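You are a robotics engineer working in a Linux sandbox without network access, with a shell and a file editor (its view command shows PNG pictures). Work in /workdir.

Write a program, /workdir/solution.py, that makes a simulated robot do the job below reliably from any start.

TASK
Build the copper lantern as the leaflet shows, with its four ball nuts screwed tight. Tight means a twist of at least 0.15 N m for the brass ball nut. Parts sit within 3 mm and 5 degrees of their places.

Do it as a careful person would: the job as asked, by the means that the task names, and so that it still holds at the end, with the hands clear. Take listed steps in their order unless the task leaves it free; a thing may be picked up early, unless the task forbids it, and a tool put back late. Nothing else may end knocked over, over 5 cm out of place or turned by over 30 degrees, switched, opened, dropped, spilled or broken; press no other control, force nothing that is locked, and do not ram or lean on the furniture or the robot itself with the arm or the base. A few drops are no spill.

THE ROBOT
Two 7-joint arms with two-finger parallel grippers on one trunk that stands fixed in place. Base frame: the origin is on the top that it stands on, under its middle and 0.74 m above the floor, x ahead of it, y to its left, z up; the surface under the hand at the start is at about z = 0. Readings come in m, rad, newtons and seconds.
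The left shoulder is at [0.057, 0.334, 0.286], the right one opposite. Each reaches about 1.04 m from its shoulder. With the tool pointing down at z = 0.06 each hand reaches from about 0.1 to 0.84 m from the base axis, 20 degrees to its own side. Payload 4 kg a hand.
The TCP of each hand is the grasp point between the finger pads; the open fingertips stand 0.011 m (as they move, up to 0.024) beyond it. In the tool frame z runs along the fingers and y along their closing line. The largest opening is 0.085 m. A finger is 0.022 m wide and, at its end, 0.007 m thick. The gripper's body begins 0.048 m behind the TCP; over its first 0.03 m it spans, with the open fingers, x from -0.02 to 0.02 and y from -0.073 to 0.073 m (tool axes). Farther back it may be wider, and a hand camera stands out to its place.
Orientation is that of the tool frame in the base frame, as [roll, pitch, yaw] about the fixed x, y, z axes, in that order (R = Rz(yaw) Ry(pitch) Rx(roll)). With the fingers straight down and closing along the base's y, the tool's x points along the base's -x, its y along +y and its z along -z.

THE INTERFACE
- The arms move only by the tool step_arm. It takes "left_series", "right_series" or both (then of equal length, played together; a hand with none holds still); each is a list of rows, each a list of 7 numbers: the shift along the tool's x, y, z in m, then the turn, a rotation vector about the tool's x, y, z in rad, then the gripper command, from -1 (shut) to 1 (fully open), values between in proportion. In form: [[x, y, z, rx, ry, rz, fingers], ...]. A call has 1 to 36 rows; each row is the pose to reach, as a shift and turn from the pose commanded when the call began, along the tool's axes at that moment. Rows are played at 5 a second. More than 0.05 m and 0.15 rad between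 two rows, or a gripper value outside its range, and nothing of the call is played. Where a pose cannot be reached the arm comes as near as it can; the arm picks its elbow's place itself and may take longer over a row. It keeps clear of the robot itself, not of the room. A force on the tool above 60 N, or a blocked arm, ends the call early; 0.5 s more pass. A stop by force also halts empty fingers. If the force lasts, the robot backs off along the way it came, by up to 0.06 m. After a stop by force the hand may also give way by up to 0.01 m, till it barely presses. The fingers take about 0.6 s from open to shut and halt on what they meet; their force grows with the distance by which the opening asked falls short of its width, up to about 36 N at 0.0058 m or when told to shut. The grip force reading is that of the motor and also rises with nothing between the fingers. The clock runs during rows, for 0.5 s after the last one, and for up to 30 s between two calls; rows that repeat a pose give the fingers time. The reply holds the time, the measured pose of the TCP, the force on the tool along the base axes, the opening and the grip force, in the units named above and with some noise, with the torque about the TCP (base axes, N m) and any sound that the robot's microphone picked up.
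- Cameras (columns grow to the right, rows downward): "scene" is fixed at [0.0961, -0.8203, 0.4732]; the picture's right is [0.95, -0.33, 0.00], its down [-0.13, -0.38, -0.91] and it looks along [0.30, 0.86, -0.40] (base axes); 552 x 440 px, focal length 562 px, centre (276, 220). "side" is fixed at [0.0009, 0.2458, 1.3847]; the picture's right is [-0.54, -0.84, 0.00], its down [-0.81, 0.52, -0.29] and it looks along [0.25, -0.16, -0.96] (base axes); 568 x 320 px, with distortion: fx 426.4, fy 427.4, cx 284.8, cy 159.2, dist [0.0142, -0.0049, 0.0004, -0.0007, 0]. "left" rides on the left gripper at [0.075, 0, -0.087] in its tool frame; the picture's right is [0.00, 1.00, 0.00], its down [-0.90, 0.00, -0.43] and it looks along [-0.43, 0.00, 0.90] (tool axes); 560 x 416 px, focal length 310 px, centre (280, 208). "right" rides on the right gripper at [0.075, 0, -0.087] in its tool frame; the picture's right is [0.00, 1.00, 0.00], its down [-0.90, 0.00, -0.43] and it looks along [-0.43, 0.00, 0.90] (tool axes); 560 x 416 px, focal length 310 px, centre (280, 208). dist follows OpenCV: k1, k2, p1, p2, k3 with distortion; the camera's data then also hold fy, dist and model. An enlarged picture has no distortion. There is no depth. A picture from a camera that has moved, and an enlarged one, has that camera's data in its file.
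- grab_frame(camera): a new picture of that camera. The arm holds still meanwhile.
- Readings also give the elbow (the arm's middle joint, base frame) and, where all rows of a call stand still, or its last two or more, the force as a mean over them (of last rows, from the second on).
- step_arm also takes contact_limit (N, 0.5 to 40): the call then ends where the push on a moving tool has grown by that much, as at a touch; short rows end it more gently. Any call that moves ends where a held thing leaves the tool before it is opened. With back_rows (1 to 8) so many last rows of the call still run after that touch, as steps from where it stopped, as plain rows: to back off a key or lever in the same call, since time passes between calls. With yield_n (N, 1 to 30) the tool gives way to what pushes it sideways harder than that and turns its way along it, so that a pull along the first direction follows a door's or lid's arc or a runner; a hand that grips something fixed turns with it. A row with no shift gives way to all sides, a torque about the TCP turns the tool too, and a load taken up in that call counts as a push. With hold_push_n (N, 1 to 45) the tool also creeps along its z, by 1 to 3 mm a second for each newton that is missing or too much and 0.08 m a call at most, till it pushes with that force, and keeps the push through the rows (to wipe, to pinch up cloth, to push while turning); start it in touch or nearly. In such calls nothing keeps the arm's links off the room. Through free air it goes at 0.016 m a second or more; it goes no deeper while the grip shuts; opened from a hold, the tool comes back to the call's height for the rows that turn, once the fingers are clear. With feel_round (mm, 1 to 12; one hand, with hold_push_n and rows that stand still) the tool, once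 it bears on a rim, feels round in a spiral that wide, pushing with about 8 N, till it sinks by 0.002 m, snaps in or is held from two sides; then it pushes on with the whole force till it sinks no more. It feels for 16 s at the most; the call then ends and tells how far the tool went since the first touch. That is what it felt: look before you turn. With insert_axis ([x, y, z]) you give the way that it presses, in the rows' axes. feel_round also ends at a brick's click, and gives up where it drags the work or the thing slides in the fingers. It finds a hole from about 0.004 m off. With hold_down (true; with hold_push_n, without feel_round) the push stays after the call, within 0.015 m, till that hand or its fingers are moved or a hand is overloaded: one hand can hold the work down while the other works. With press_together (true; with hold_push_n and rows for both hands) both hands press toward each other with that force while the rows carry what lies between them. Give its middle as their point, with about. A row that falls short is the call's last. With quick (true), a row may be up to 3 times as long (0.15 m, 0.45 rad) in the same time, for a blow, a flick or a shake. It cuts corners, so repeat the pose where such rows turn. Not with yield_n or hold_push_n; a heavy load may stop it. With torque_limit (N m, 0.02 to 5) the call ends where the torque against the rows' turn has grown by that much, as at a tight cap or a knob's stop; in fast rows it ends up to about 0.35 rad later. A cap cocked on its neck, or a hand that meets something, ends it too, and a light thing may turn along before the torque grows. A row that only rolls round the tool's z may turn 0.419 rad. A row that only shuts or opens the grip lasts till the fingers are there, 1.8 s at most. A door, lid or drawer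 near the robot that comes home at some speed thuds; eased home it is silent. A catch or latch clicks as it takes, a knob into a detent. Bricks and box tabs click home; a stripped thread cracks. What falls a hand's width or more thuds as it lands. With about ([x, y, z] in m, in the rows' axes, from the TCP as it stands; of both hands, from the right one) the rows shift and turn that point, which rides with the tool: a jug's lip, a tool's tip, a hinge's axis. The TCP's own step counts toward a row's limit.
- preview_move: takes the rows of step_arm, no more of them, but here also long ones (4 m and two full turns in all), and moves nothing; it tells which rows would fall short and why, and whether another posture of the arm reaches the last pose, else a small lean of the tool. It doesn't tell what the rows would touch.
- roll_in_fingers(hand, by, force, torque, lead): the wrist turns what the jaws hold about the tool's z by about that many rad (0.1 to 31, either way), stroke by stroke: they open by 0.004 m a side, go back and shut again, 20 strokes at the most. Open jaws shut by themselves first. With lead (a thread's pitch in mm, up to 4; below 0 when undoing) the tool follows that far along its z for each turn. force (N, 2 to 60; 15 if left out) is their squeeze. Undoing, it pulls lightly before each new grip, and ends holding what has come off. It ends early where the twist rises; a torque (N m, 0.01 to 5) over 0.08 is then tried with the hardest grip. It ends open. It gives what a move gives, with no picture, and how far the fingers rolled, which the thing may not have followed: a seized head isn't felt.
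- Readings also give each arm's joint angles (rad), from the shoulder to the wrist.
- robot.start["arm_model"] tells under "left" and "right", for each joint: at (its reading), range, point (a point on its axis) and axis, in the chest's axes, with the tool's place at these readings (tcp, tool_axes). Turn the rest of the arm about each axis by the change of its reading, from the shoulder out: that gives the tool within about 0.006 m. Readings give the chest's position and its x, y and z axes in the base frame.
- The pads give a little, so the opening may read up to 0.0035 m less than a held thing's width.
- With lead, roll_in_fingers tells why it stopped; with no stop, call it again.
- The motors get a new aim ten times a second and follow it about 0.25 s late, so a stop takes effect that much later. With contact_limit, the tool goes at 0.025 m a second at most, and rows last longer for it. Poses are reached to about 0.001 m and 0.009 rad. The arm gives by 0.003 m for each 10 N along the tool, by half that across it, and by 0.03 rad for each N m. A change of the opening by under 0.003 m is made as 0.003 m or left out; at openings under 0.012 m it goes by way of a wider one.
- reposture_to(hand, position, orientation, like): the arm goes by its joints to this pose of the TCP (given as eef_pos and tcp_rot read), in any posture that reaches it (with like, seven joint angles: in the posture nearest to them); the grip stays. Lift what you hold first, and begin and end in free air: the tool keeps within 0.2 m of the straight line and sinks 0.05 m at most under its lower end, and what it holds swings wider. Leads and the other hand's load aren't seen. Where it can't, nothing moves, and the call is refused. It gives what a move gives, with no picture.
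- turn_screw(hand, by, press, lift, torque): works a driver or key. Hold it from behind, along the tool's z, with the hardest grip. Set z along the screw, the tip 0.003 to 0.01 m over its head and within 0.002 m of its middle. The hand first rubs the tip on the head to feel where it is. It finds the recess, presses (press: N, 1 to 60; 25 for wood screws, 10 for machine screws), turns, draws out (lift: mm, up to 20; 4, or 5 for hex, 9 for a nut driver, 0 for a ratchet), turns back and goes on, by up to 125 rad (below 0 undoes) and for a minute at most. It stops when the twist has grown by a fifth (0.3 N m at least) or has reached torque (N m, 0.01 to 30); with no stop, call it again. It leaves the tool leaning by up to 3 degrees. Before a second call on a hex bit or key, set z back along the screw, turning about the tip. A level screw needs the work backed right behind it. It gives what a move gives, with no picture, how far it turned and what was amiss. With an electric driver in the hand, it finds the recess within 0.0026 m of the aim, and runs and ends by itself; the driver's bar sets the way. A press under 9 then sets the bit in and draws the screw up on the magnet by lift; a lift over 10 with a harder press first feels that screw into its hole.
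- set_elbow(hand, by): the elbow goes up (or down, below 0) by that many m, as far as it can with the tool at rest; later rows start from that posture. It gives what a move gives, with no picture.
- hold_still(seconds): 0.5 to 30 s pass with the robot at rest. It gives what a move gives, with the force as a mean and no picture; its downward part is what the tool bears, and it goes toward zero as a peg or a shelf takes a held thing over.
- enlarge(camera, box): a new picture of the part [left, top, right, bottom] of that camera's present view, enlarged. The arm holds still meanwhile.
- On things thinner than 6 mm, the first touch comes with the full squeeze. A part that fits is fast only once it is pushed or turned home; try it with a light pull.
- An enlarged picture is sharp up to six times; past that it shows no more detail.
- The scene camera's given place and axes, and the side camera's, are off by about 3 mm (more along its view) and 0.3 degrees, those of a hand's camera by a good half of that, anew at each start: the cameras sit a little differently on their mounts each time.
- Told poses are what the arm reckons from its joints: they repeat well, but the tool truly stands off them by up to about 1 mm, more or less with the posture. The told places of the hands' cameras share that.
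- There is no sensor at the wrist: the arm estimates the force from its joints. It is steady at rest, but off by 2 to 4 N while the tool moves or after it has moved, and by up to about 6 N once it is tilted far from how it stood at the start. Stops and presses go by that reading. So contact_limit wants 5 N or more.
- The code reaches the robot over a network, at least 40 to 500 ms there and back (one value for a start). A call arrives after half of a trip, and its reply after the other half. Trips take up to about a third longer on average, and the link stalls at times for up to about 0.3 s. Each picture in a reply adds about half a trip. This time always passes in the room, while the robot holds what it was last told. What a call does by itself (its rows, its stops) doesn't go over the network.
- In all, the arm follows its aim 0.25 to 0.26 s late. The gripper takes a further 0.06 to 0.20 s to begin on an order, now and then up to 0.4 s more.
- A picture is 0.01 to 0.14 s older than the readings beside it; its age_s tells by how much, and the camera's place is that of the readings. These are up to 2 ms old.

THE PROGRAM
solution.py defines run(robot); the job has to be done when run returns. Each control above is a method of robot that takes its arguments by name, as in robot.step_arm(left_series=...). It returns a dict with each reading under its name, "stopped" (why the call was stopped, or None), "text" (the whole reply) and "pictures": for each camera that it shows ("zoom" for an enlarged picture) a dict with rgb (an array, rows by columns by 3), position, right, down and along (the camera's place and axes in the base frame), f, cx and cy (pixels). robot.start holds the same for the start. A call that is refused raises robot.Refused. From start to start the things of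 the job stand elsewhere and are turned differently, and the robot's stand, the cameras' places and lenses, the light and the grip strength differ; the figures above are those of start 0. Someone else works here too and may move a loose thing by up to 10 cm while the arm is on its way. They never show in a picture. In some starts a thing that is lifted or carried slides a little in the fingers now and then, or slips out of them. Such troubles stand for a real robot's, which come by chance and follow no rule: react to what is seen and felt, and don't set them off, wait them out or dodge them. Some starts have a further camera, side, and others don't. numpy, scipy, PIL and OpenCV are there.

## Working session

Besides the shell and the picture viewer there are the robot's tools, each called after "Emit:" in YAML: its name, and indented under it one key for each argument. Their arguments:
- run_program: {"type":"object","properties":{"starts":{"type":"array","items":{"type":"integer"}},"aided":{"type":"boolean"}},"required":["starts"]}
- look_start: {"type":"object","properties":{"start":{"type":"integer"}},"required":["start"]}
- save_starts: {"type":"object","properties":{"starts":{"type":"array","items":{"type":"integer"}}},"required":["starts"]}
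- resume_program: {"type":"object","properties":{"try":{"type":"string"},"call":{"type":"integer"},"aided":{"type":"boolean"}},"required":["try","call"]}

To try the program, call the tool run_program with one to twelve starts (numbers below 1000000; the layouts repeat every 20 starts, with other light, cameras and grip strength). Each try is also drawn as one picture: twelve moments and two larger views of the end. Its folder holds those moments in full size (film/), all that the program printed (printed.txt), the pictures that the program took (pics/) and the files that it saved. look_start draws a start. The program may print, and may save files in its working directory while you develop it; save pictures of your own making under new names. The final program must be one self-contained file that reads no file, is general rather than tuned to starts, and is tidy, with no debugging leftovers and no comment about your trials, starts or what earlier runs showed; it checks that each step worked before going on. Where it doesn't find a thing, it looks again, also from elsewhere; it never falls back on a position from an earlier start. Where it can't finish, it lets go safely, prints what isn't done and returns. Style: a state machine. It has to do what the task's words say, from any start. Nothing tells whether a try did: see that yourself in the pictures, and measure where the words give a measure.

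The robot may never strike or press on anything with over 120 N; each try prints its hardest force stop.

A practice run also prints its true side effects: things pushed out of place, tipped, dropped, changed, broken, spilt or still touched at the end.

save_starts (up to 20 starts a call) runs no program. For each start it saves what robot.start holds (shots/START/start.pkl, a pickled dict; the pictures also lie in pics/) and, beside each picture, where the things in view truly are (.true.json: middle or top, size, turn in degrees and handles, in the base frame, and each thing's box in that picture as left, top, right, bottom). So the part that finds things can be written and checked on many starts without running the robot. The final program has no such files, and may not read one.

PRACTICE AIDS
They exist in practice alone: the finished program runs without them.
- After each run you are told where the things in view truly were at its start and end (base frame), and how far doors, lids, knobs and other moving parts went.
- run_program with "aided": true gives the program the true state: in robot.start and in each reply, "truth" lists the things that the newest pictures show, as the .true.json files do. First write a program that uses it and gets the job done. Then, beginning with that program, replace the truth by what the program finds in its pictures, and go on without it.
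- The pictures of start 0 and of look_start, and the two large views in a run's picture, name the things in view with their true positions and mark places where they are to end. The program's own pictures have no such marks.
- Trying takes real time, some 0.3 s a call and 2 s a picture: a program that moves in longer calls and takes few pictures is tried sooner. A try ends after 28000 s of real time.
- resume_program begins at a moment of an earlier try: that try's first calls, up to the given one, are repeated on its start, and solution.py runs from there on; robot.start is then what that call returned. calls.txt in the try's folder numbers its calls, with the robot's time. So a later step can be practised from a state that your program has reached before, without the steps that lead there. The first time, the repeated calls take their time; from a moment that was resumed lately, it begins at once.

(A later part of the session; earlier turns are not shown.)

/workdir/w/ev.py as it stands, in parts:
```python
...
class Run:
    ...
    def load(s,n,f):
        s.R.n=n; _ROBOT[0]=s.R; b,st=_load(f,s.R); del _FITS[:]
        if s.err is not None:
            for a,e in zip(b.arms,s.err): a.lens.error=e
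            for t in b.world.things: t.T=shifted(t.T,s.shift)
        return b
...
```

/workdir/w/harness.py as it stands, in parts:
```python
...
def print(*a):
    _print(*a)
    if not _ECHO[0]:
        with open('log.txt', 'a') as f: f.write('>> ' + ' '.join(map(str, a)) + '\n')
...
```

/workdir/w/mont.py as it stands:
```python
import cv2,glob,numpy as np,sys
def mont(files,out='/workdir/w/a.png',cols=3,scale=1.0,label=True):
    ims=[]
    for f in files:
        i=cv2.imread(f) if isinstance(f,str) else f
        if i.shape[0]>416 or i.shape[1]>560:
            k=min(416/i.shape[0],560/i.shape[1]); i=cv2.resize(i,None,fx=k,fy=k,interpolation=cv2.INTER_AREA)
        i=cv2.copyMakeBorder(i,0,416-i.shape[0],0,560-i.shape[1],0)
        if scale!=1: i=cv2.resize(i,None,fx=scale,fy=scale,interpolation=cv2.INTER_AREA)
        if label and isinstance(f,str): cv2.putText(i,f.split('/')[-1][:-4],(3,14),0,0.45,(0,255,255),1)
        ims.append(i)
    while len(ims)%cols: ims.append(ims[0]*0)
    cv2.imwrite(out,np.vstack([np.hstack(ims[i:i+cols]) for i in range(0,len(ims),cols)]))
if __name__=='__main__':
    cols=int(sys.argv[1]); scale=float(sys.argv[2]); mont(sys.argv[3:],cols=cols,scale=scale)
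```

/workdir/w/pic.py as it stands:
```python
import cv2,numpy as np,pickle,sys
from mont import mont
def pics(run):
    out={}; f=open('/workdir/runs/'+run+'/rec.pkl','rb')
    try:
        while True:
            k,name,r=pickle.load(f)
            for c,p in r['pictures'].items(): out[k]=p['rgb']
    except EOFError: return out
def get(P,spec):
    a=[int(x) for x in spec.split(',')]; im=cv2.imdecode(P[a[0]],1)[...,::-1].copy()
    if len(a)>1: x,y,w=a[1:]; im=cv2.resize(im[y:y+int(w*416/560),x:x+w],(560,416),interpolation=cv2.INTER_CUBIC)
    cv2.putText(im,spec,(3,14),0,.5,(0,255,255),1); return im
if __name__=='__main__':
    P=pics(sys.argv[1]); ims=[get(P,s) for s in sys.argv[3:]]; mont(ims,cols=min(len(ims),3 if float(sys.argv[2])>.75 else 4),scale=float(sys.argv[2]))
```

Emit:
run_program:
  starts: [34,35,36,37,38,39,40,41,42,43,44,45]
  aided: true

```text
start 34: the program ran to its end; ended at 1061 s after 505 calls; force stops 0; side effects: none; picture: runs/019_start34/film.png
truly, at the start (base frame, m): lantern base middle [0.195, -0.168, 0.073], turned -78.0 degrees; copper candle holder middle [0.014, -0.209, 0.018], turned -90.0 degrees; white tea light middle [0.099, -0.456, 0.01], turned 131.0 degrees; copper post middle [0.256, 0.167, 0.06], turned -93.0 degrees; amber pane middle [0.232, -0.296, 0.061], turned 2.0 degrees; copper post middle [0.253, 0.115, 0.06], turned -93.0 degrees; amber pane middle [0.233, -0.344, 0.061], turned 2.0 degrees; copper post middle [0.251, 0.064, 0.06], turned -93.0 degrees; amber pane middle [0.235, -0.392, 0.061], turned 2.0 degrees; copper post middle [0.248, 0.012, 0.06], turned -93.0 degrees; amber pane middle [0.237, -0.44, 0.061], turned 2.0 degrees; walnut top frame middle [0.363,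 0.055, 0.017], turned -91.0 degrees; copper pyramid roof middle [0.351, -0.252, 0.037], turned 176.0 degrees; brass ball nut middle [0.123, 0.16, 0.012], turned 22.0 degrees; brass ball nut middle [0.353, -0.103, 0.012], turned -168.0 degrees; brass ball nut middle [0.203, 0.019, 0.022], turned 35.0 degrees
truly, at the end (base frame, m): lantern base middle [0.195, -0.168, 0.073], turned -78.0 degrees; copper candle holder middle [0.195, -0.169, 0.038], turned -123.0 degrees; copper post middle [0.133, -0.128, 0.076], turned -93.0 degrees; amber pane middle [0.206, -0.219, 0.069], turned 12.0 degrees; copper post middle [0.236, -0.107, 0.076], turned -93.0 degrees; amber pane middle [0.144, -0.18, 0.069], turned 102.0 degrees; copper post middle [0.155, -0.23, 0.076], turned -3.0 degrees; amber pane middle [0.246, -0.158, 0.069], turned 102.0 degrees; copper post middle [0.257, -0.208, 0.076], turned -92.0 degrees; amber pane middle [0.185, -0.117, 0.069], turned 12.0 degrees; walnut top frame middle [0.195, -0.169, 0.131], turned -78.0 degrees; copper pyramid roof middle [0.196, -0.169, 0.166], turned -168.0 degrees; brass ball nut middle [0.257, -0.208, 0.154], turned -39.0 degrees; brass ball nut middle [0.134, -0.128, 0.154], turned 132.0 degrees; brass ball nut middle [0.155, -0.23, 0.154], turned -39.0 degrees; brass ball nut middle [0.235, -0.107, 0.154], turned -49.0 degrees
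CARRY: right arm: stopped in row 8 (right hand): the held thing left the tool; the commanded pose is now the measured one
INSERT: the ball nut stopped 3 mm too high
The lantern is built.

start 35: the program ran to its end; ended at 894 s after 441 calls; force stops 0; side effects: none; picture: runs/019_start35/film.png
truly, at the start (base frame, m): lantern base middle [0.243, -0.079, 0.073], turned -87.0 degrees; copper candle holder middle [0.503, -0.256, 0.018], turned 54.0 degrees; white tea light middle [0.593, -0.332, 0.01], turned 161.0 degrees; copper post middle [0.352, 0.273, 0.06], turned -90.0 degrees; amber pane middle [0.296, -0.242, 0.061], turned 11.0 degrees; copper post middle [0.352, 0.221, 0.06], turned -90.0 degrees; amber pane middle [0.305, -0.289, 0.061], turned 11.0 degrees; copper post middle [0.352, 0.169, 0.06], turned -90.0 degrees; amber pane middle [0.314, -0.336, 0.061], turned 11.0 degrees; copper post middle [0.352, 0.117, 0.06], turned -90.0 degrees; amber pane middle [0.323, -0.383, 0.061], turned 11.0 degrees; walnut top frame middle [0.494, 0.137, 0.017], turned -96.0 degrees; copper pyramid roof middle [0.492, -0.141, 0.037], turned 171.0 degrees; brass ball nut middle [0.13, 0.105, 0.012], turned -70.0 degrees; brass ball nut middle [0.186, 0.26, 0.012], turned -40.0 degrees; brass ball nut middle [0.417, 0.299, 0.012], turned 45.0 degrees
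truly, at the end (base frame, m): lantern base middle [0.243, -0.079, 0.073], turned -87.0 degrees; copper candle holder middle [0.243, -0.079, 0.038], turned 57.0 degrees; white tea light middle [0.243, -0.079, 0.057], turned 164.0 degrees; copper post middle [0.292, -0.024, 0.076], turned -86.0 degrees; amber pane middle [0.295, -0.076, 0.069], turned 93.0 degrees; copper post middle [0.194, -0.134, 0.076], turned -86.0 degrees; amber pane middle [0.191, -0.082, 0.069], turned 94.0 degrees; copper post middle [0.188, -0.03, 0.076], turned -87.0 degrees; amber pane middle [0.241, -0.027, 0.069], turned 3.0 degrees; copper post middle [0.299, -0.127, 0.076], turned -87.0 degrees; amber pane middle [0.246, -0.131, 0.069], turned 3.0 degrees; walnut top frame middle [0.243, -0.078, 0.131], turned -87.0 degrees; copper pyramid roof middle [0.243, -0.078, 0.166], turned -176.0 degrees; brass ball nut middle [0.194, -0.134, 0.154], turned -125.0 degrees; brass ball nut middle [0.188, -0.03, 0.154], turned -95.0 degrees; brass ball nut middle [0.292, -0.024, 0.154], turned -39.0 degrees
INSERT: the ball nut stopped 2 mm too high
The lantern is built.

start 36: the program ran to its end; ended at 940 s after 446 calls; force stops 0; side effects: none; picture: runs/019_start36/film.png
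truly, at the start (base frame, m): lantern base middle [0.335, -0.028, 0.073], turned 133.0 degrees; copper candle holder middle [0.535, -0.38, 0.018], turned -153.0 degrees; white tea light middle [0.33, -0.433, 0.01], turned -90.0 degrees; copper post middle [0.337, 0.283, 0.06], turned -88.0 degrees; amber pane middle [0.28, -0.209, 0.061], turned 15.0 degrees; copper post middle [0.339, 0.231, 0.06], turned -88.0 degrees; amber pane middle [0.292, -0.255, 0.061], turned 15.0 degrees; copper post middle [0.34, 0.179, 0.06], turned -88.0 degrees; amber pane middle [0.304, -0.301, 0.061], turned 15.0 degrees; copper post middle [0.342, 0.127, 0.06], turned -88.0 degrees; amber pane middle [0.317, -0.347, 0.061], turned 15.0 degrees; walnut top frame middle [0.468, 0.157, 0.017], turned -87.0 degrees; copper pyramid roof middle [0.495, -0.215, 0.037], turned 48.0 degrees; brass ball nut middle [0.527, 0.261, 0.012], turned 49.0 degrees; brass ball nut middle [0.277, 0.159, 0.022], turned 75.0 degrees; brass ball nut middle [0.507, -0.055, 0.012], turned -113.0 degrees
truly, at the end (base frame, m): lantern base middle [0.335, -0.028, 0.073], turned 133.0 degrees; copper candle holder middle [0.335, -0.027, 0.038], turned -155.0 degrees; white tea light middle [0.335, -0.028, 0.057], turned -92.0 degrees; copper post middle [0.333, -0.101, 0.076], turned -91.0 degrees; amber pane middle [0.371, -0.065, 0.069], turned 43.0 degrees; copper post middle [0.337, 0.046, 0.076], turned -92.0 degrees; amber pane middle [0.373, 0.008, 0.069], turned -47.0 degrees; copper post middle [0.261, -0.026, 0.076], turned -91.0 degrees; amber pane middle [0.297, -0.064, 0.069], turned -47.0 degrees; copper post middle [0.408, -0.03, 0.076], turned -92.0 degrees; amber pane middle [0.299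, 0.01, 0.069], turned 44.0 degrees; walnut top frame middle [0.335, -0.028, 0.131], turned -47.0 degrees; copper pyramid roof middle [0.335, -0.027, 0.166], turned 44.0 degrees; brass ball nut middle [0.337, 0.046, 0.154], turned 63.0 degrees; brass ball nut middle [0.333, -0.101, 0.154], turned 15.0 degrees; brass ball nut middle [0.408, -0.03, 0.154], turned -176.0 degrees
CHECK: the pane sits 1 mm off its place
The lantern is built.

start 37: the program ran to its end; ended at 970 s after 448 calls; force stops 0; side effects: none; picture: runs/019_start37/film.png
truly, at the start (base frame, m): lantern base middle [0.286, -0.023, 0.073], turned -34.0 degrees; copper candle holder middle [0.511, -0.362, 0.018], turned -76.0 degrees; white tea light middle [0.424, -0.379, 0.01], turned -95.0 degrees; copper post middle [0.257, 0.277, 0.06], turned -93.0 degrees; amber pane middle [0.292, -0.214, 0.061], turned 8.0 degrees; copper post middle [0.255, 0.225, 0.06], turned -93.0 degrees; amber pane middle [0.298, -0.262, 0.061], turned 8.0 degrees; copper post middle [0.252, 0.173, 0.06], turned -93.0 degrees; amber pane middle [0.305, -0.309, 0.061], turned 8.0 degrees; copper post middle [0.25, 0.122, 0.06], turned -93.0 degrees; amber pane middle [0.311, -0.357, 0.061], turned 8.0 degrees; walnut top frame middle [0.484, 0.173, 0.017], turned -87.0 degrees; copper pyramid roof middle [0.501, -0.182, 0.037], turned 21.0 degrees; brass ball nut middle [0.373, 0.183, 0.012], turned 140.0 degrees; brass ball nut middle [0.463, 0.308, 0.012], turned 169.0 degrees; brass ball nut middle [0.475, -0.05, 0.012], turned -77.0 degrees
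truly, at the end (base frame, m): lantern base middle [0.286, -0.023, 0.073], turned -34.0 degrees; copper candle holder middle [0.286, -0.022, 0.038], turned -80.0 degrees; white tea light middle [0.287, -0.022, 0.057], turned -83.0 degrees; copper post middle [0.272, 0.049, 0.076], turned -95.0 degrees; amber pane middle [0.315, 0.02, 0.069], turned -34.0 degrees; copper post middle [0.3, -0.095, 0.076], turned -95.0 degrees; amber pane middle [0.243, 0.006, 0.069], turned 56.0 degrees; copper post middle [0.214, -0.036, 0.076], turned -94.0 degrees; amber pane middle [0.329, -0.052, 0.069], turned 56.0 degrees; copper post middle [0.358, -0.009, 0.076], turned -94.0 degrees; amber pane middle [0.256, -0.065, 0.069], turned -34.0 degrees; walnut top frame middle [0.286, -0.023, 0.131], turned -125.0 degrees; copper pyramid roof middle [0.286, -0.023, 0.166], turned 56.0 degrees; brass ball nut middle [0.358, -0.009, 0.154], turned 31.0 degrees; brass ball nut middle [0.213, -0.036, 0.154], turned 46.0 degrees; brass ball nut middle [0.299, -0.095, 0.154], turned -137.0 degrees
CHECK: the pane sits 3 mm off its place
INSERT: the ball nut stopped 2 mm too high
The lantern is built.

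start 38: the program ran to its end; ended at 990 s after 463 calls; force stops 0; side effects: none; picture: runs/019_start38/film.png
truly, at the start (base frame, m): lantern base middle [0.398, -0.018, 0.073], turned 170.0 degrees; copper candle holder middle [0.48, -0.148, 0.018], turned -179.0 degrees; white tea light middle [0.578, -0.368, 0.01], turned -148.0 degrees; copper post middle [0.352, 0.273, 0.06], turned -90.0 degrees; amber pane middle [0.342, -0.247, 0.061], turned 20.0 degrees; copper post middle [0.352, 0.221, 0.06], turned -90.0 degrees; amber pane middle [0.358, -0.292, 0.061], turned 20.0 degrees; copper post middle [0.352, 0.169, 0.06], turned -90.0 degrees; amber pane middle [0.375, -0.337, 0.061], turned 20.0 degrees; copper post middle [0.352, 0.117, 0.06], turned -90.0 degrees; amber pane middle [0.391, -0.382, 0.061], turned 20.0 degrees; walnut top frame middle [0.47, 0.159, 0.017], turned -96.0 degrees; copper pyramid roof middle [0.196, -0.149, 0.037], turned -102.0 degrees; brass ball nut middle [0.1, 0.156, 0.012], turned -26.0 degrees; brass ball nut middle [0.237, 0.339, 0.012], turned 156.0 degrees; brass ball nut middle [0.134, 0.051, 0.012], turned -6.0 degrees
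truly, at the end (base frame, m): lantern base middle [0.398, -0.018, 0.073], turned 170.0 degrees; copper candle holder middle [0.398, -0.018, 0.038], turned -174.0 degrees; white tea light middle [0.399, -0.017, 0.057], turned -158.0 degrees; copper post middle [0.338, -0.06, 0.076], turned -85.0 degrees; amber pane middle [0.449, -0.027, 0.069], turned 80.0 degrees; copper post middle [0.457, 0.024, 0.076], turned -85.0 degrees; amber pane middle [0.347, -0.009, 0.069], turned 80.0 degrees; copper post middle [0.355, 0.042, 0.076], turned -86.0 degrees; amber pane middle [0.406, 0.034, 0.069], turned -10.0 degrees; copper post middle [0.441, -0.078, 0.076], turned -84.0 degrees; amber pane middle [0.389, -0.069, 0.069], turned -10.0 degrees; walnut top frame middle [0.398, -0.018, 0.131], turned -100.0 degrees; copper pyramid roof middle [0.398, -0.019, 0.166], turned -100.0 degrees; brass ball nut middle [0.356, 0.042, 0.154], turned -80.0 degrees; brass ball nut middle [0.458, 0.025, 0.154], turned -63.0 degrees; brass ball nut middle [0.338, -0.06, 0.154], turned -75.0 degrees
CHECK: the pane sits 2 mm off its place
INSERT: the ball nut stopped 3 mm too high
The lantern is built.

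start 39: the program ran to its end; ended at 1049 s after 458 calls; force stops 0; side effects: none; picture: runs/019_start39/film.png
truly, at the start (base frame, m): lantern base middle [0.325, 0.094, 0.073], turned -90.0 degrees; copper candle holder middle [0.461, -0.187, 0.018], turned 80.0 degrees; white tea light middle [0.217, -0.276, 0.01], turned 179.0 degrees; copper post middle [0.356, 0.365, 0.06], turned -92.0 degrees; amber pane middle [0.275, -0.056, 0.061], turned -27.0 degrees; copper post middle [0.353, 0.313, 0.06], turned -92.0 degrees; amber pane middle [0.253, -0.098, 0.061], turned -27.0 degrees; copper post middle [0.351, 0.261, 0.06], turned -92.0 degrees; amber pane middle [0.231, -0.141, 0.061], turned -27.0 degrees; copper post middle [0.349, 0.209, 0.06], turned -92.0 degrees; amber pane middle [0.209, -0.183, 0.061], turned -27.0 degrees; walnut top frame middle [0.466, 0.247, 0.017], turned -89.0 degrees; copper pyramid roof middle [0.512, -0.308, 0.037], turned 102.0 degrees; brass ball nut middle [0.15, 0.225, 0.012], turned 72.0 degrees; brass ball nut middle [0.43, 0.438, 0.012], turned -13.0 degrees; brass ball nut middle [0.433, 0.039, 0.012], turned -165.0 degrees
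truly, at the end (base frame, m): lantern base middle [0.326, 0.094, 0.073], turned -90.0 degrees; copper candle holder middle [0.326, 0.093, 0.038], turned 81.0 degrees; white tea light middle [0.326, 0.093, 0.057], turned 179.0 degrees; copper post middle [0.378, 0.042, 0.076], turned -89.0 degrees; amber pane middle [0.326, 0.042, 0.069], turned 0.0 degrees; copper post middle [0.377, 0.146, 0.076], turned -89.0 degrees; amber pane middle [0.325, 0.146, 0.069], turned 0.0 degrees; copper post middle [0.274, 0.042, 0.076], turned -82.0 degrees; amber pane middle [0.274, 0.093, 0.069], turned -90.0 degrees; copper post middle [0.274, 0.145, 0.076], turned -90.0 degrees; amber pane middle [0.378, 0.094, 0.069], turned -90.0 degrees; walnut top frame middle [0.326, 0.094, 0.131], turned -90.0 degrees; copper pyramid roof middle [0.326, 0.094, 0.166], turned 90.0 degrees; brass ball nut middle [0.378, 0.042, 0.154], turned 61.0 degrees; brass ball nut middle [0.378, 0.146, 0.154], turned -101.0 degrees; brass ball nut middle [0.274, 0.146, 0.154], turned 153.0 degrees
INSERT: the ball nut stopped 2 mm too high
The lantern is built.

start 40: the program ran to its end; ended at 1036 s after 474 calls; force stops 0; side effects: none; picture: runs/019_start40/film.png
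truly, at the start (base frame, m): lantern base middle [0.329, 0.056, 0.073], turned 99.0 degrees; copper candle holder middle [0.145, -0.097, 0.018], turned -161.0 degrees; white tea light middle [0.454, -0.17, 0.01], turned -106.0 degrees; copper post middle [0.315, 0.357, 0.06], turned -74.0 degrees; amber pane middle [0.323, -0.072, 0.061], turned 5.0 degrees; copper post middle [0.329, 0.307, 0.06], turned -74.0 degrees; amber pane middle [0.327, -0.12, 0.061], turned 5.0 degrees; copper post middle [0.344, 0.257, 0.06], turned -74.0 degrees; amber pane middle [0.331, -0.167, 0.061], turned 5.0 degrees; copper post middle [0.359, 0.207, 0.06], turned -74.0 degrees; amber pane middle [0.335, -0.215, 0.061], turned 5.0 degrees; walnut top frame middle [0.483, 0.249, 0.017], turned -92.0 degrees; copper pyramid roof middle [0.362, -0.366, 0.037], turned -163.0 degrees; brass ball nut middle [0.173, 0.088, 0.012], turned 20.0 degrees; brass ball nut middle [0.369, 0.425, 0.012], turned -49.0 degrees; brass ball nut middle [0.152, 0.288, 0.012], turned -127.0 degrees
truly, at the end (base frame, m): lantern base middle [0.329, 0.056, 0.073], turned 99.0 degrees; copper candle holder middle [0.329, 0.056, 0.038], turned -168.0 degrees; white tea light middle [0.33, 0.056, 0.057], turned -112.0 degrees; copper post middle [0.285, -0.004, 0.076], turned -67.0 degrees; amber pane middle [0.337, 0.005, 0.069], turned 9.0 degrees; copper post middle [0.372, 0.115, 0.076], turned -67.0 degrees; amber pane middle [0.277, 0.048, 0.069], turned -81.0 degrees; copper post middle [0.388, 0.013, 0.076], turned -66.0 degrees; amber pane middle [0.381, 0.063, 0.069], turned -81.0 degrees; copper post middle [0.27, 0.099, 0.076], turned -66.0 degrees; amber pane middle [0.321, 0.107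, 0.069], turned 9.0 degrees; walnut top frame middle [0.329, 0.055, 0.131], turned -81.0 degrees; copper pyramid roof middle [0.33, 0.055, 0.166], turned -171.0 degrees; brass ball nut middle [0.373, 0.115, 0.154], turned -45.0 degrees; brass ball nut middle [0.27, 0.1, 0.154], turned -157.0 degrees; brass ball nut middle [0.388, 0.012, 0.154], turned -68.0 degrees
INSERT: the ball nut stopped 2 mm too high
The lantern is built.

start 41: the program ran to its end; ended at 1149 s after 492 calls; force stops 0; side effects: none; picture: runs/019_start41/film.png
truly, at the start (base frame, m): lantern base middle [0.155, -0.127, 0.073], turned 122.0 degrees; copper candle holder middle [0.456, -0.067, 0.018], turned -139.0 degrees; white tea light middle [0.386, -0.597, 0.01], turned -180.0 degrees; copper post middle [0.35, 0.145, 0.06], turned -87.0 degrees; amber pane middle [0.271, -0.29, 0.061], turned 17.0 degrees; copper post middle [0.353, 0.093, 0.06], turned -87.0 degrees; amber pane middle [0.284, -0.336, 0.061], turned 17.0 degrees; copper post middle [0.356, 0.041, 0.06], turned -87.0 degrees; amber pane middle [0.298, -0.382, 0.061], turned 17.0 degrees; copper post middle [0.359, -0.011, 0.06], turned -87.0 degrees; amber pane middle [0.312, -0.428, 0.061], turned 17.0 degrees; walnut top frame middle [0.483, 0.074, 0.017], turned -104.0 degrees; copper pyramid roof middle [0.462, -0.422, 0.037], turned 152.0 degrees; brass ball nut middle [0.319, -0.189, 0.012], turned -15.0 degrees; brass ball nut middle [0.14, 0.189, 0.012], turned -176.0 degrees; brass ball nut middle [0.201, 0.216, 0.012], turned 40.0 degrees
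truly, at the end (base frame, m): lantern base middle [0.155, -0.127, 0.073], turned 122.0 degrees; copper candle holder middle [0.154, -0.126, 0.038], turned -136.0 degrees; white tea light middle [0.155, -0.126, 0.057], turned -177.0 degrees; copper post middle [0.226, -0.142, 0.076], turned -89.0 degrees; amber pane middle [0.111, -0.154, 0.069], turned 123.0 degrees; copper post middle [0.171, -0.055, 0.076], turned -89.0 degrees; amber pane middle [0.183, -0.17, 0.069], turned 32.0 degrees; copper post middle [0.139, -0.198, 0.076], turned -73.0 degrees; amber pane middle [0.198, -0.099, 0.069], turned -58.0 degrees; copper post middle [0.083, -0.11, 0.076], turned -86.0 degrees; amber pane middle [0.127, -0.083, 0.069], turned 32.0 degrees; walnut top frame middle [0.155, -0.126, 0.131], turned -148.0 degrees; copper pyramid roof middle [0.155, -0.126, 0.166], turned 122.0 degrees; brass ball nut middle [0.171, -0.055, 0.154], turned -70.0 degrees; brass ball nut middle [0.139, -0.198, 0.154], turned 129.0 degrees; brass ball nut middle [0.226, -0.143, 0.154], turned -15.0 degrees
INSERT: the tea light found nothing to stand on
The lantern is built.

start 42: the program ran to its end; ended at 1079 s after 498 calls; force stops 0; side effects: none; picture: runs/019_start42/film.png
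truly, at the start (base frame, m): lantern base middle [0.379, 0.06, 0.073], turned -91.0 degrees; copper candle holder middle [0.486, -0.174, 0.018], turned 124.0 degrees; white tea light middle [0.291, -0.357, 0.01], turned 109.0 degrees; copper post middle [0.373, 0.392, 0.06], turned -92.0 degrees; amber pane middle [0.212, 0.001, 0.061], turned 4.0 degrees; copper post middle [0.371, 0.34, 0.06], turned -92.0 degrees; amber pane middle [0.216, -0.047, 0.061], turned 4.0 degrees; copper post middle [0.37, 0.288, 0.06], turned -92.0 degrees; amber pane middle [0.22, -0.095, 0.061], turned 4.0 degrees; copper post middle [0.369, 0.236, 0.06], turned -92.0 degrees; amber pane middle [0.223, -0.142, 0.061], turned 4.0 degrees; walnut top frame middle [0.476, 0.268, 0.017], turned -89.0 degrees; copper pyramid roof middle [0.486, -0.374, 0.037], turned -120.0 degrees; brass ball nut middle [0.297, 0.304, 0.022], turned 110.0 degrees; brass ball nut middle [0.493, 0.416, 0.012], turned 169.0 degrees; brass ball nut middle [0.17, 0.332, 0.012], turned 25.0 degrees
truly, at the end (base frame, m): lantern base middle [0.38, 0.06, 0.073], turned -91.0 degrees; copper candle holder middle [0.381, 0.06, 0.038], turned 123.0 degrees; white tea light middle [0.381, 0.061, 0.057], turned 106.0 degrees; copper post middle [0.329, 0.113, 0.076], turned -92.0 degrees; amber pane middle [0.379, 0.008, 0.069], turned -1.0 degrees; copper post middle [0.43, 0.007, 0.076], turned -92.0 degrees; amber pane middle [0.328, 0.061, 0.069], turned 89.0 degrees; copper post middle [0.433, 0.111, 0.076], turned -91.0 degrees; amber pane middle [0.432, 0.059, 0.069], turned 89.0 degrees; copper post middle [0.328, 0.009, 0.076], turned -91.0 degrees; amber pane middle [0.381, 0.112, 0.069], turned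 -1.0 degrees; walnut top frame middle [0.38, 0.06, 0.131], turned -91.0 degrees; copper pyramid roof middle [0.38, 0.06, 0.166], turned -91.0 degrees; brass ball nut middle [0.329, 0.113, 0.154], turned 48.0 degrees; brass ball nut middle [0.433, 0.111, 0.154], turned 80.0 degrees; brass ball nut middle [0.431, 0.007, 0.154], turned 11.0 degrees
INSERT: the tea light found nothing to stand on
The lantern is built.

start 43: the program ran to its end; ended at 1386 s after 523 calls; force stops 0; side effects: none; picture: runs/019_start43/film.png
truly, at the start (base frame, m): lantern base middle [0.262, -0.222, 0.073], turned -91.0 degrees; copper candle holder middle [0.423, -0.663, 0.018], turned -8.0 degrees; white tea light middle [0.539, -0.62, 0.01], turned -50.0 degrees; copper post middle [0.294, 0.055, 0.06], turned -97.0 degrees; amber pane middle [0.248, -0.354, 0.061], turned 7.0 degrees; copper post middle [0.287, 0.003, 0.06], turned -97.0 degrees; amber pane middle [0.253, -0.401, 0.061], turned 7.0 degrees; copper post middle [0.281, -0.049, 0.06], turned -97.0 degrees; amber pane middle [0.259, -0.449, 0.061], turned 7.0 degrees; copper post middle [0.274, -0.1, 0.06], turned -97.0 degrees; amber pane middle [0.265, -0.496, 0.061], turned 7.0 degrees; walnut top frame middle [0.41, -0.003, 0.017], turned -96.0 degrees; copper pyramid roof middle [0.428, -0.519, 0.037], turned 157.0 degrees; brass ball nut middle [0.097, -0.254, 0.012], turned 146.0 degrees; brass ball nut middle [0.202, -0.093, 0.022], turned -89.0 degrees; brass ball nut middle [0.155, -0.248, 0.012], turned -90.0 degrees
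truly, at the end (base frame, m): lantern base middle [0.262, -0.222, 0.073], turned -91.0 degrees; copper candle holder middle [0.263, -0.222, 0.038], turned -54.0 degrees; white tea light middle [0.264, -0.221, 0.057], turned -50.0 degrees; copper post middle [0.212, -0.169, 0.076], turned -92.0 degrees; amber pane middle [0.248, -0.354, 0.061], turned 7.0 degrees; copper post middle [0.316, -0.171, 0.076], turned -91.0 degrees; amber pane middle [0.253, -0.401, 0.061], turned 7.0 degrees; copper post middle [0.313, -0.275, 0.076], turned -91.0 degrees; amber pane middle [0.259, -0.449, 0.061], turned 7.0 degrees; copper post middle [0.178, -0.26, 0.007], turned -8.0 degrees; amber pane middle [0.265, -0.496, 0.061], turned 7.0 degrees; walnut top frame middle [0.41, -0.003, 0.017], turned -96.0 degrees; copper pyramid roof middle [0.428, -0.519, 0.037], turned 157.0 degrees; brass ball nut middle [0.097, -0.254, 0.012], turned 146.0 degrees; brass ball nut middle [0.202, -0.093, 0.022], turned -90.0 degrees; brass ball nut middle [0.154, -0.248, 0.012], turned -90.0 degrees
ALIGN: the post does not show in the fingers
ALIGN: the post does not show in the fingers
ALIGN: the post does not show in the fingers
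ALIGN: the post does not show in the fingers
CARRY: left arm: stopped in row 1 (left hand): the held thing left the tool; the commanded pose is now the measured one
CHOOSE: no post was found
CHOOSE: no post was found
CHOOSE: no post was found
CHOOSE: no post was found
CHOOSE: no post was found
CHOOSE: no post was found
CHOOSE: no post was found
CHOOSE: no post was found
CHOOSE: no post was found
CHOOSE: no post was found
CHOOSE: no post was found
CHOOSE: no post was found
CHOOSE: no post was found
CHOOSE: no post was found
CHOOSE: no post was found
CHOOSE: no post was found
Not done: 1 x post, 4 x pane, 1 x top frame, 4 x ball nut, 1 x roof

start 44: the program ran to its end; ended at 989 s after 464 calls; force stops 0; side effects: none; picture: runs/019_start44/film.png
truly, at the start (base frame, m): lantern base middle [0.345, 0.063, 0.073], turned -95.0 degrees; copper candle holder middle [0.142, -0.056, 0.018], turned -83.0 degrees; white tea light middle [0.473, 0.078, 0.01], turned -158.0 degrees; copper post middle [0.312, 0.397, 0.06], turned -100.0 degrees; amber pane middle [0.379, -0.082, 0.061], turned 0.0 degrees; copper post middle [0.303, 0.345, 0.06], turned -100.0 degrees; amber pane middle [0.379, -0.13, 0.061], turned 0.0 degrees; copper post middle [0.294, 0.294, 0.06], turned -100.0 degrees; amber pane middle [0.379, -0.178, 0.061], turned 0.0 degrees; copper post middle [0.285, 0.243, 0.06], turned -100.0 degrees; amber pane middle [0.379, -0.226, 0.061], turned 0.0 degrees; walnut top frame middle [0.459, 0.243, 0.017], turned -104.0 degrees; copper pyramid roof middle [0.437, -0.352, 0.037], turned -4.0 degrees; brass ball nut middle [0.195, 0.085, 0.012], turned -13.0 degrees; brass ball nut middle [0.436, 0.379, 0.012], turned -58.0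 degrees; brass ball nut middle [0.248, -0.113, 0.012], turned 167.0 degrees
truly, at the end (base frame, m): lantern base middle [0.346, 0.063, 0.073], turned -95.0 degrees; copper candle holder middle [0.346, 0.064, 0.038], turned -89.0 degrees; white tea light middle [0.345, 0.064, 0.057], turned -164.0 degrees; copper post middle [0.403, 0.11, 0.076], turned -95.0 degrees; amber pane middle [0.398, 0.059, 0.069], turned 85.0 degrees; copper post middle [0.289, 0.017, 0.076], turned -94.0 degrees; amber pane middle [0.294, 0.068, 0.069], turned 85.0 degrees; copper post middle [0.393, 0.007, 0.076], turned -95.0 degrees; amber pane middle [0.342, 0.012, 0.069], turned -5.0 degrees; copper post middle [0.299, 0.12, 0.076], turned -94.0 degrees; amber pane middle [0.351, 0.115, 0.069], turned -5.0 degrees; walnut top frame middle [0.346, 0.064, 0.131], turned -95.0 degrees; copper pyramid roof middle [0.346, 0.064, 0.166], turned -5.0 degrees; brass ball nut middle [0.393, 0.007, 0.154], turned -90.0 degrees; brass ball nut middle [0.299, 0.12, 0.154], turned -151.0 degrees; brass ball nut middle [0.289, 0.016, 0.154], turned 105.0 degrees
GRASP: the ball nut is not where it was
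The lantern is built.

start 45: the program ran to its end; ended at 998 s after 468 calls; force stops 0; side effects: none; picture: runs/019_start45/film.png
truly, at the start (base frame, m): lantern base middle [0.201, -0.075, 0.073], turned -107.0 degrees; copper candle holder middle [0.369, -0.08, 0.018], turned 73.0 degrees; white tea light middle [0.505, -0.457, 0.01], turned -78.0 degrees; copper post middle [0.367, 0.253, 0.06], turned -102.0 degrees; amber pane middle [0.35, -0.22, 0.061], turned -5.0 degrees; copper post middle [0.357, 0.202, 0.06], turned -102.0 degrees; amber pane middle [0.346, -0.268, 0.061], turned -5.0 degrees; copper post middle [0.346, 0.152, 0.06], turned -102.0 degrees; amber pane middle [0.342, -0.315, 0.061], turned -5.0 degrees; copper post middle [0.335, 0.101, 0.06], turned -102.0 degrees; amber pane middle [0.337, -0.363, 0.061], turned -5.0 degrees; walnut top frame middle [0.483, 0.12, 0.017], turned -92.0 degrees; copper pyramid roof middle [0.481, -0.247, 0.037], turned 170.0 degrees; brass ball nut middle [0.126, 0.192, 0.012], turned 50.0 degrees; brass ball nut middle [0.46, -0.069, 0.012], turned -117.0 degrees; brass ball nut middle [0.522, -0.014, 0.012], turned -84.0 degrees
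truly, at the end (base frame, m): lantern base middle [0.201, -0.077, 0.073], turned -106.0 degrees; copper candle holder middle [0.201, -0.077, 0.038], turned 72.0 degrees; white tea light middle [0.201, -0.077, 0.057], turned -77.0 degrees; copper post middle [0.266, -0.042, 0.076], turned -106.0 degrees; amber pane middle [0.216, -0.027, 0.069], turned -16.0 degrees; copper post middle [0.236, -0.141, 0.076], turned -106.0 degrees; amber pane middle [0.186, -0.127, 0.069], turned -16.0 degrees; copper post middle [0.137, -0.112, 0.076], turned -107.0 degrees; amber pane middle [0.251, -0.092, 0.069], turned 73.0 degrees; copper post middle [0.166, -0.012, 0.076], turned -106.0 degrees; amber pane middle [0.151, -0.063, 0.069], turned 74.0 degrees; walnut top frame middle [0.202, -0.077, 0.131], turned -106.0 degrees; copper pyramid roof middle [0.202, -0.077, 0.166], turned 164.0 degrees; brass ball nut middle [0.137, -0.112, 0.154], turned 4.0 degrees; brass ball nut middle [0.166, -0.012, 0.154], turned -176.0 degrees; brass ball nut middle [0.236, -0.141, 0.154], turned 95.0 degrees
GRASP: the roof is not where it was
The lantern is built.
```

```bash
cd /workdir/w; grep -n ">>" ../runs/019_start43/log.txt | head -3; a=$(grep -B12 -m1 ">>" ../runs/019_start43/log.txt | grep -o '^#[0-9]*' | head -1 | tr -d '#'); python3 lg.py 019_start43 $((a-8)) $((a+30)) | cut -c1-200
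```

```text
174:>> ALIGN: the post does not show in the fingers
181:>> ALIGN: the post does not show in the fingers
188:>> ALIGN: the post does not show in the fingers
#158 t=401 INSERT
 #160 row 5 (right hand): touch
 touched True at 1.7 mm
 #161 l lantern 0.93/354 [-0.0 -0.0 -0.3] [2 0 -0]  TRUE post(313,-275,76 y-91 t0)
#161 t=411 RELEASE
#164 t=419 CHECK
 #165 l lantern 0.86/484 [0.3 0.3 -0.0] [1 0 3]
 #166 l post 0.94/158 [-0.0 0.0 -0.0] [0 2 -0]
 #166 l post 0.95/158 [0.0 0.0 4.8] [0 2 -0]
 off [0.0 -0.1 0.0] 0.14345558054529067
#166 t=419 CHOOSE
#168 t=424 APPROACH post left cost 0.5 lean 0 [274.6 -99.8 10.1]
 #170 l post 0.98/152 [0.4 0.3 -0.0] [-0 1 -0]
#173 t=440 GRASP
 #174 l post 0.96/152 [0.1 -0.3 -0.0] [-0 1 -0]
#176 t=444 CARRY
#178 t=450 ALIGN
 #179 fit post 0.25/63 [0.6 0.7 -0.4] [-4 13 0]  TRUE post(210,-268,195 y-83 t5)
 #179 l post 0.38/70 [-2.3 -0.0 20.2] [-0 2 0]
 #179 fit post 0.29/132 [0.1 -0.4 0.0] [2 1 -0]
>> ALIGN: the post does not show in the fingers
#179 t=450 RECOVER
#179 t=450 CARRY
#180 t=453 ALIGN
 #181 fit post 0.18/64 [-1.5 0.3 -0.2] [-0 -7 -0]
 #181 l post 0.41/70 [-4.8 -0.3 20.7] [3 -19 -0]
 #181 fit post 0.35/132 [0.0 -0.9 0.0] [7 0 -0]
>> ALIGN: the post does not show in the fingers
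#181 t=453 RECOVER
#181 t=453 CARRY
#182 t=455 ALIGN
 #183 fit post 0.17/64 [1.2 0. -0.4] [-0 17 0]
 #183 l post 0.37/70 [-2.7 0.1 20.5] [-1 0 0]
 #183 fit post 0.36/133 [-0.0 0.2 0.0] [-2 -1 0]
>> ALIGN: the post does not show in the fingers
#183 t=455 RECOVER
#183 t=455 CARRY
#184 t=458 ALIGN
 #185 fit post 0.18/64 [1. 0.2 -0.2] [-1 14 0]  TRUE post(213,-267,194 y-82 t8)
 #185 l post 0.37/69 [-2.1 -0.0 20.5] [1 4 -0]
 #185 fit post 0.32/132 [0.2 -1.3 0.] [10 2 -0]
>> ALIGN: the post does not show in the fingers
#185 t=458 RECOVER
#185 t=458 CARRY
 #186 row 1 (left hand): the held thing left the tool; the commanded pose is now the measured one
>> CARRY: left arm: stopped in row 1 (left hand): the held thing left the tool; the commanded pose is now the measured one
#186 t=459 RECOVER
#188 t=462 SURVEY
```

```bash
cd /workdir/w; for s in 41 42 34; do a=$(grep -B1 -A1 -m1 ">>" ../runs/019_start$s/log.txt | grep -o '^#[0-9]*' | head -1 | tr -d '#'); echo == $s; python3 lg.py 019_start$s $((a-16)) $((a+12)) | cut -c1-200; done
```

```text
== 41
#74 t=196 APPROACH tea light right cost 6.4 lean -10 staging [385.1 -596.4 0.0]
 #76 l tea light 0.97/108 [0.1 0.4 0.0] [-0 -0 0]
#79 t=210 GRASP
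 #80 l tea light 0.99/108 [-0.9 0.0 -0.2] [-0 -0 0]
#82 t=214 CARRY
#84 t=222 ALIGN
 #85 fit tea light 0.98/65 [-0.2 -0.0 0.0] [1 -2 -0]  TRUE light(380,-119,184 y-180 t0)
 #85 l tea light 0.98/65 [-1.8 -0.0 -8.8] [1 -2 -0]
 #85 fit tea light 0.97/68 [-0. 0. 0.] [0 -0 -0]
#89 t=234 INSERT
 touched False at -6.4 mm
>> INSERT: the tea light found nothing to stand on
#90 t=239 RECOVER
#90 t=239 CARRY
#92 t=244 ALIGN
 #93 fit tea light 0.07/64 [-0.3 0. -0.1] [-0 -3 0]  TRUE light(380,-120,190 y180 t0)
 #93 l tea light 0.97/64 [-3.3 0.0 -14.0] [-0 5 0]
 #93 fit tea light 0.96/65 [0.0 -0.0 -0.0] [0 0 -0]
#96 t=255 INSERT
 #97 row 18 (right hand): touch
 touched True at -4.8 mm
#97 t=260 RELEASE
#101 t=269 CHOOSE
== 42
 #67 l lantern 0.97/408 [0.2 -0.1 0.1] [0 -1 1]
 #68 l candle holder 0.98/128 [-0.3 0.2 -0.1] [-0 -2 -0]
 #68 l candle holder 0.98/128 [-0.4 0.2 4.8] [-0 -3 -0]
 off [0.1 -0.4 0.1] 0.13467216467599313
#68 t=167 CHOOSE
#69 t=167 APPROACH tea light right cost 5.7 lean -10 staging [289.5 -357.1 0.4]
 #71 l tea light 0.97/109 [0.2 0.5 0.4] [-0 -0 0]
#74 t=183 GRASP
 #75 l tea light 0.93/109 [-0.4 0.1 0.0] [0 -0 -0]
#76 t=189 CARRY
#78 t=198 ALIGN
 #79 fit tea light 0.95/64 [-0.1 -0.0 0.1] [2 -0 -0]  TRUE light(221,121,185 y109 t0)
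 #79 l tea light 0.98/64 [-2.0 0. -7.7] [1 4 -0]
 #79 fit tea light 0.95/66 [-0. -0.0 0.0] [0 0 -0]
#82 t=208 INSERT
 touched False at -6.1 mm
>> INSERT: the tea light found nothing to stand on
#83 t=213 RECOVER
#83 t=213 CARRY
#85 t=218 ALIGN
 #86 fit tea light 0.19/64 [0.0 0.2 0.2] [-1 1 0]  TRUE light(220,120,190 y108 t1)
 #86 l tea light 1.00/63 [-3.6 0.0 -13.6] [0 2 -0]
 #86 fit tea light 1.00/63 [0. -0. -0.] [0 0 -0]
#89 t=229 INSERT
 #90 row 18 (right hand): touch
 touched True at -4.9 mm
#90 t=233 RELEASE
#93 t=240 CHOOSE
#94 t=240 APPROACH tea light right cost 1.3 lean 0 [220. 120. 0.]
== 34
#261 t=569 INSERT
 #262 row 18 (right hand): touch
 touched True at 0.1 mm
 #263 l lantern 0.88/405 [-0.0 0.1 -0.0] [0 -4 1]  TRUE pane(184,-117,69 y12 t0)
#263 t=574 RELEASE
#266 t=580 CHECK
 #267 l lantern 0.85/697 [0.1 -0.1 -0.2] [0 -1 -1]
 #268 l pane 1.00/86 [0.1 -0.5 -0.1] [2 -2 -0]
 #268 l pane 0.95/79 [-2.0 -0.3 7.9] [0 -21 -0]
 off [0.2 0.4 0.1] 0.2247180786651864
 #268 l pane 0.96/111 [0.5 0.1 -0.0] [-4 -0 1]
 #268 l pane 1.00/87 [0.1 -0.5 -0.4] [2 -5 -0]
#268 t=580 CHOOSE
#269 t=580 APPROACH pane right cost 1.5 lean -10 [236.2 -392.6 6.2]
 #271 l pane 0.96/118 [-0.7 -1.0 0.1] [-0 -0 0]
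#274 t=593 GRASP
 #275 l pane 0.97/116 [-0.1 -0.2 -0.2] [3 -0 5]
#276 t=595 CARRY
 #277 row 8 (right hand): the held thing left the tool; the commanded pose is now the measured one
>> CARRY: right arm: stopped in row 8 (right hand): the held thing left the tool; the commanded pose is now the measured one
#277 t=597 RECOVER
#280 t=602 SURVEY
```

```bash
cd /workdir/w; cat > rd.py <<'E'
import pickle,numpy as np,sys
f=open('../runs/%s/rec.pkl'%sys.argv[1],'rb'); a,b=int(sys.argv[2]),int(sys.argv[3]); s=sys.argv[4]; kind=sys.argv[5] if len(sys.argv)>5 else None
try:
    while True:
        k,name,r=pickle.load(f)
        if a<=k<=b:
            print(k,name,*[r[x] for x in ('clock',s+'_eef_pos',s+'_grip_width',s+'_grasp_force',s+'_ft_force','stopped') if r.get(x) is not None],*([[(t['centre'],t['tilt']) for t in r.get('truth') or [] if kind in t['name']]] if kind and r['pictures'] else []))
except EOFError: pass
E
python3 rd.py 019_start43 172 188 left post; python3 pic.py 019_start43 0.9 174 179 185; sed -n 175,180p ../runs/019_start43/calls.txt
```

```text
172 step_arm 438.8 [0.2757, -0.1002, 0.1015] 0.0312 0.0 [0.1, 0.0, -2.2]
173 step_arm 439.7 [0.2758, -0.1002, 0.1014] 0.0312 0.0 [0.2, -0.2, -2.3]
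174 enlarge [([0.212, -0.169, 0.076], 0), ([0.316, -0.171, 0.076], 0), ([0.313, -0.275, 0.076], 0), ([0.274, -0.1, 0.06], 0)]
175 step_arm 441.9 [0.274, -0.1002, 0.1014] 0.0312 0.0 [-0.1, 0.0, -2.4]
176 step_arm 443.9 [0.2739, -0.1002, 0.1013] 0.0153 21.9 [0.0, -0.2, -2.5]
177 step_arm 447.5 [0.2737, -0.0999, 0.2657] 0.0148 21.7 [-1.8, -0.9, -1.7]
178 step_arm 450.2 [0.2096, -0.2719, 0.2665] 0.0144 21.2 [-0.9, -0.1, -1.1]
179 enlarge [([0.212, -0.169, 0.076], 0), ([0.316, -0.171, 0.076], 0), ([0.313, -0.275, 0.076], 0), ([0.21, -0.268, 0.195], 5)]
180 step_arm 452.7 [0.2096, -0.2719, 0.2665] 0.0144 22.1 [-1.0, -0.2, -1.0]
181 enlarge [([0.212, -0.169, 0.076], 0), ([0.316, -0.171, 0.076], 0), ([0.313, -0.275, 0.076], 0), ([0.21, -0.268, 0.195], 5)]
182 step_arm 455.1 [0.2085, -0.2725, 0.2663] 0.0144 21.7 [-1.1, -0.5, -0.5]
183 enlarge [([0.212, -0.169, 0.076], 0), ([0.316, -0.171, 0.076], 0), ([0.313, -0.275, 0.076], 0), ([0.21, -0.268, 0.194], 6)]
184 step_arm 457.6 [0.2102, -0.2725, 0.2661] 0.0144 21.7 [-0.9, -0.2, -0.6]
185 enlarge [([0.212, -0.169, 0.076], 0), ([0.316, -0.171, 0.076], 0), ([0.313, -0.275, 0.076], 0), ([0.213, -0.267, 0.194], 8)]
186 step_arm 458.7 [0.2102, -0.2725, 0.2663] 0.0 16.4 [-0.9, -0.1, -0.3] stopped in row 1 (left hand): the held thing left the tool; the commanded pose is now the measured one
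187 step_arm 460.7 [0.2102, -0.2725, 0.2662] 0.0188 0.0 [-1.0, -0.2, -0.2]
188 step_arm 462.5 [0.2102, -0.2725, 0.2662] 0.0308 0.0 [-1.0, -0.3, -0.3]
175 441.9 s step_arm
176 443.9 s step_arm
177 447.5 s step_arm
178 450.2 s step_arm
179 450.5 s enlarge
180 452.7 s step_arm
```

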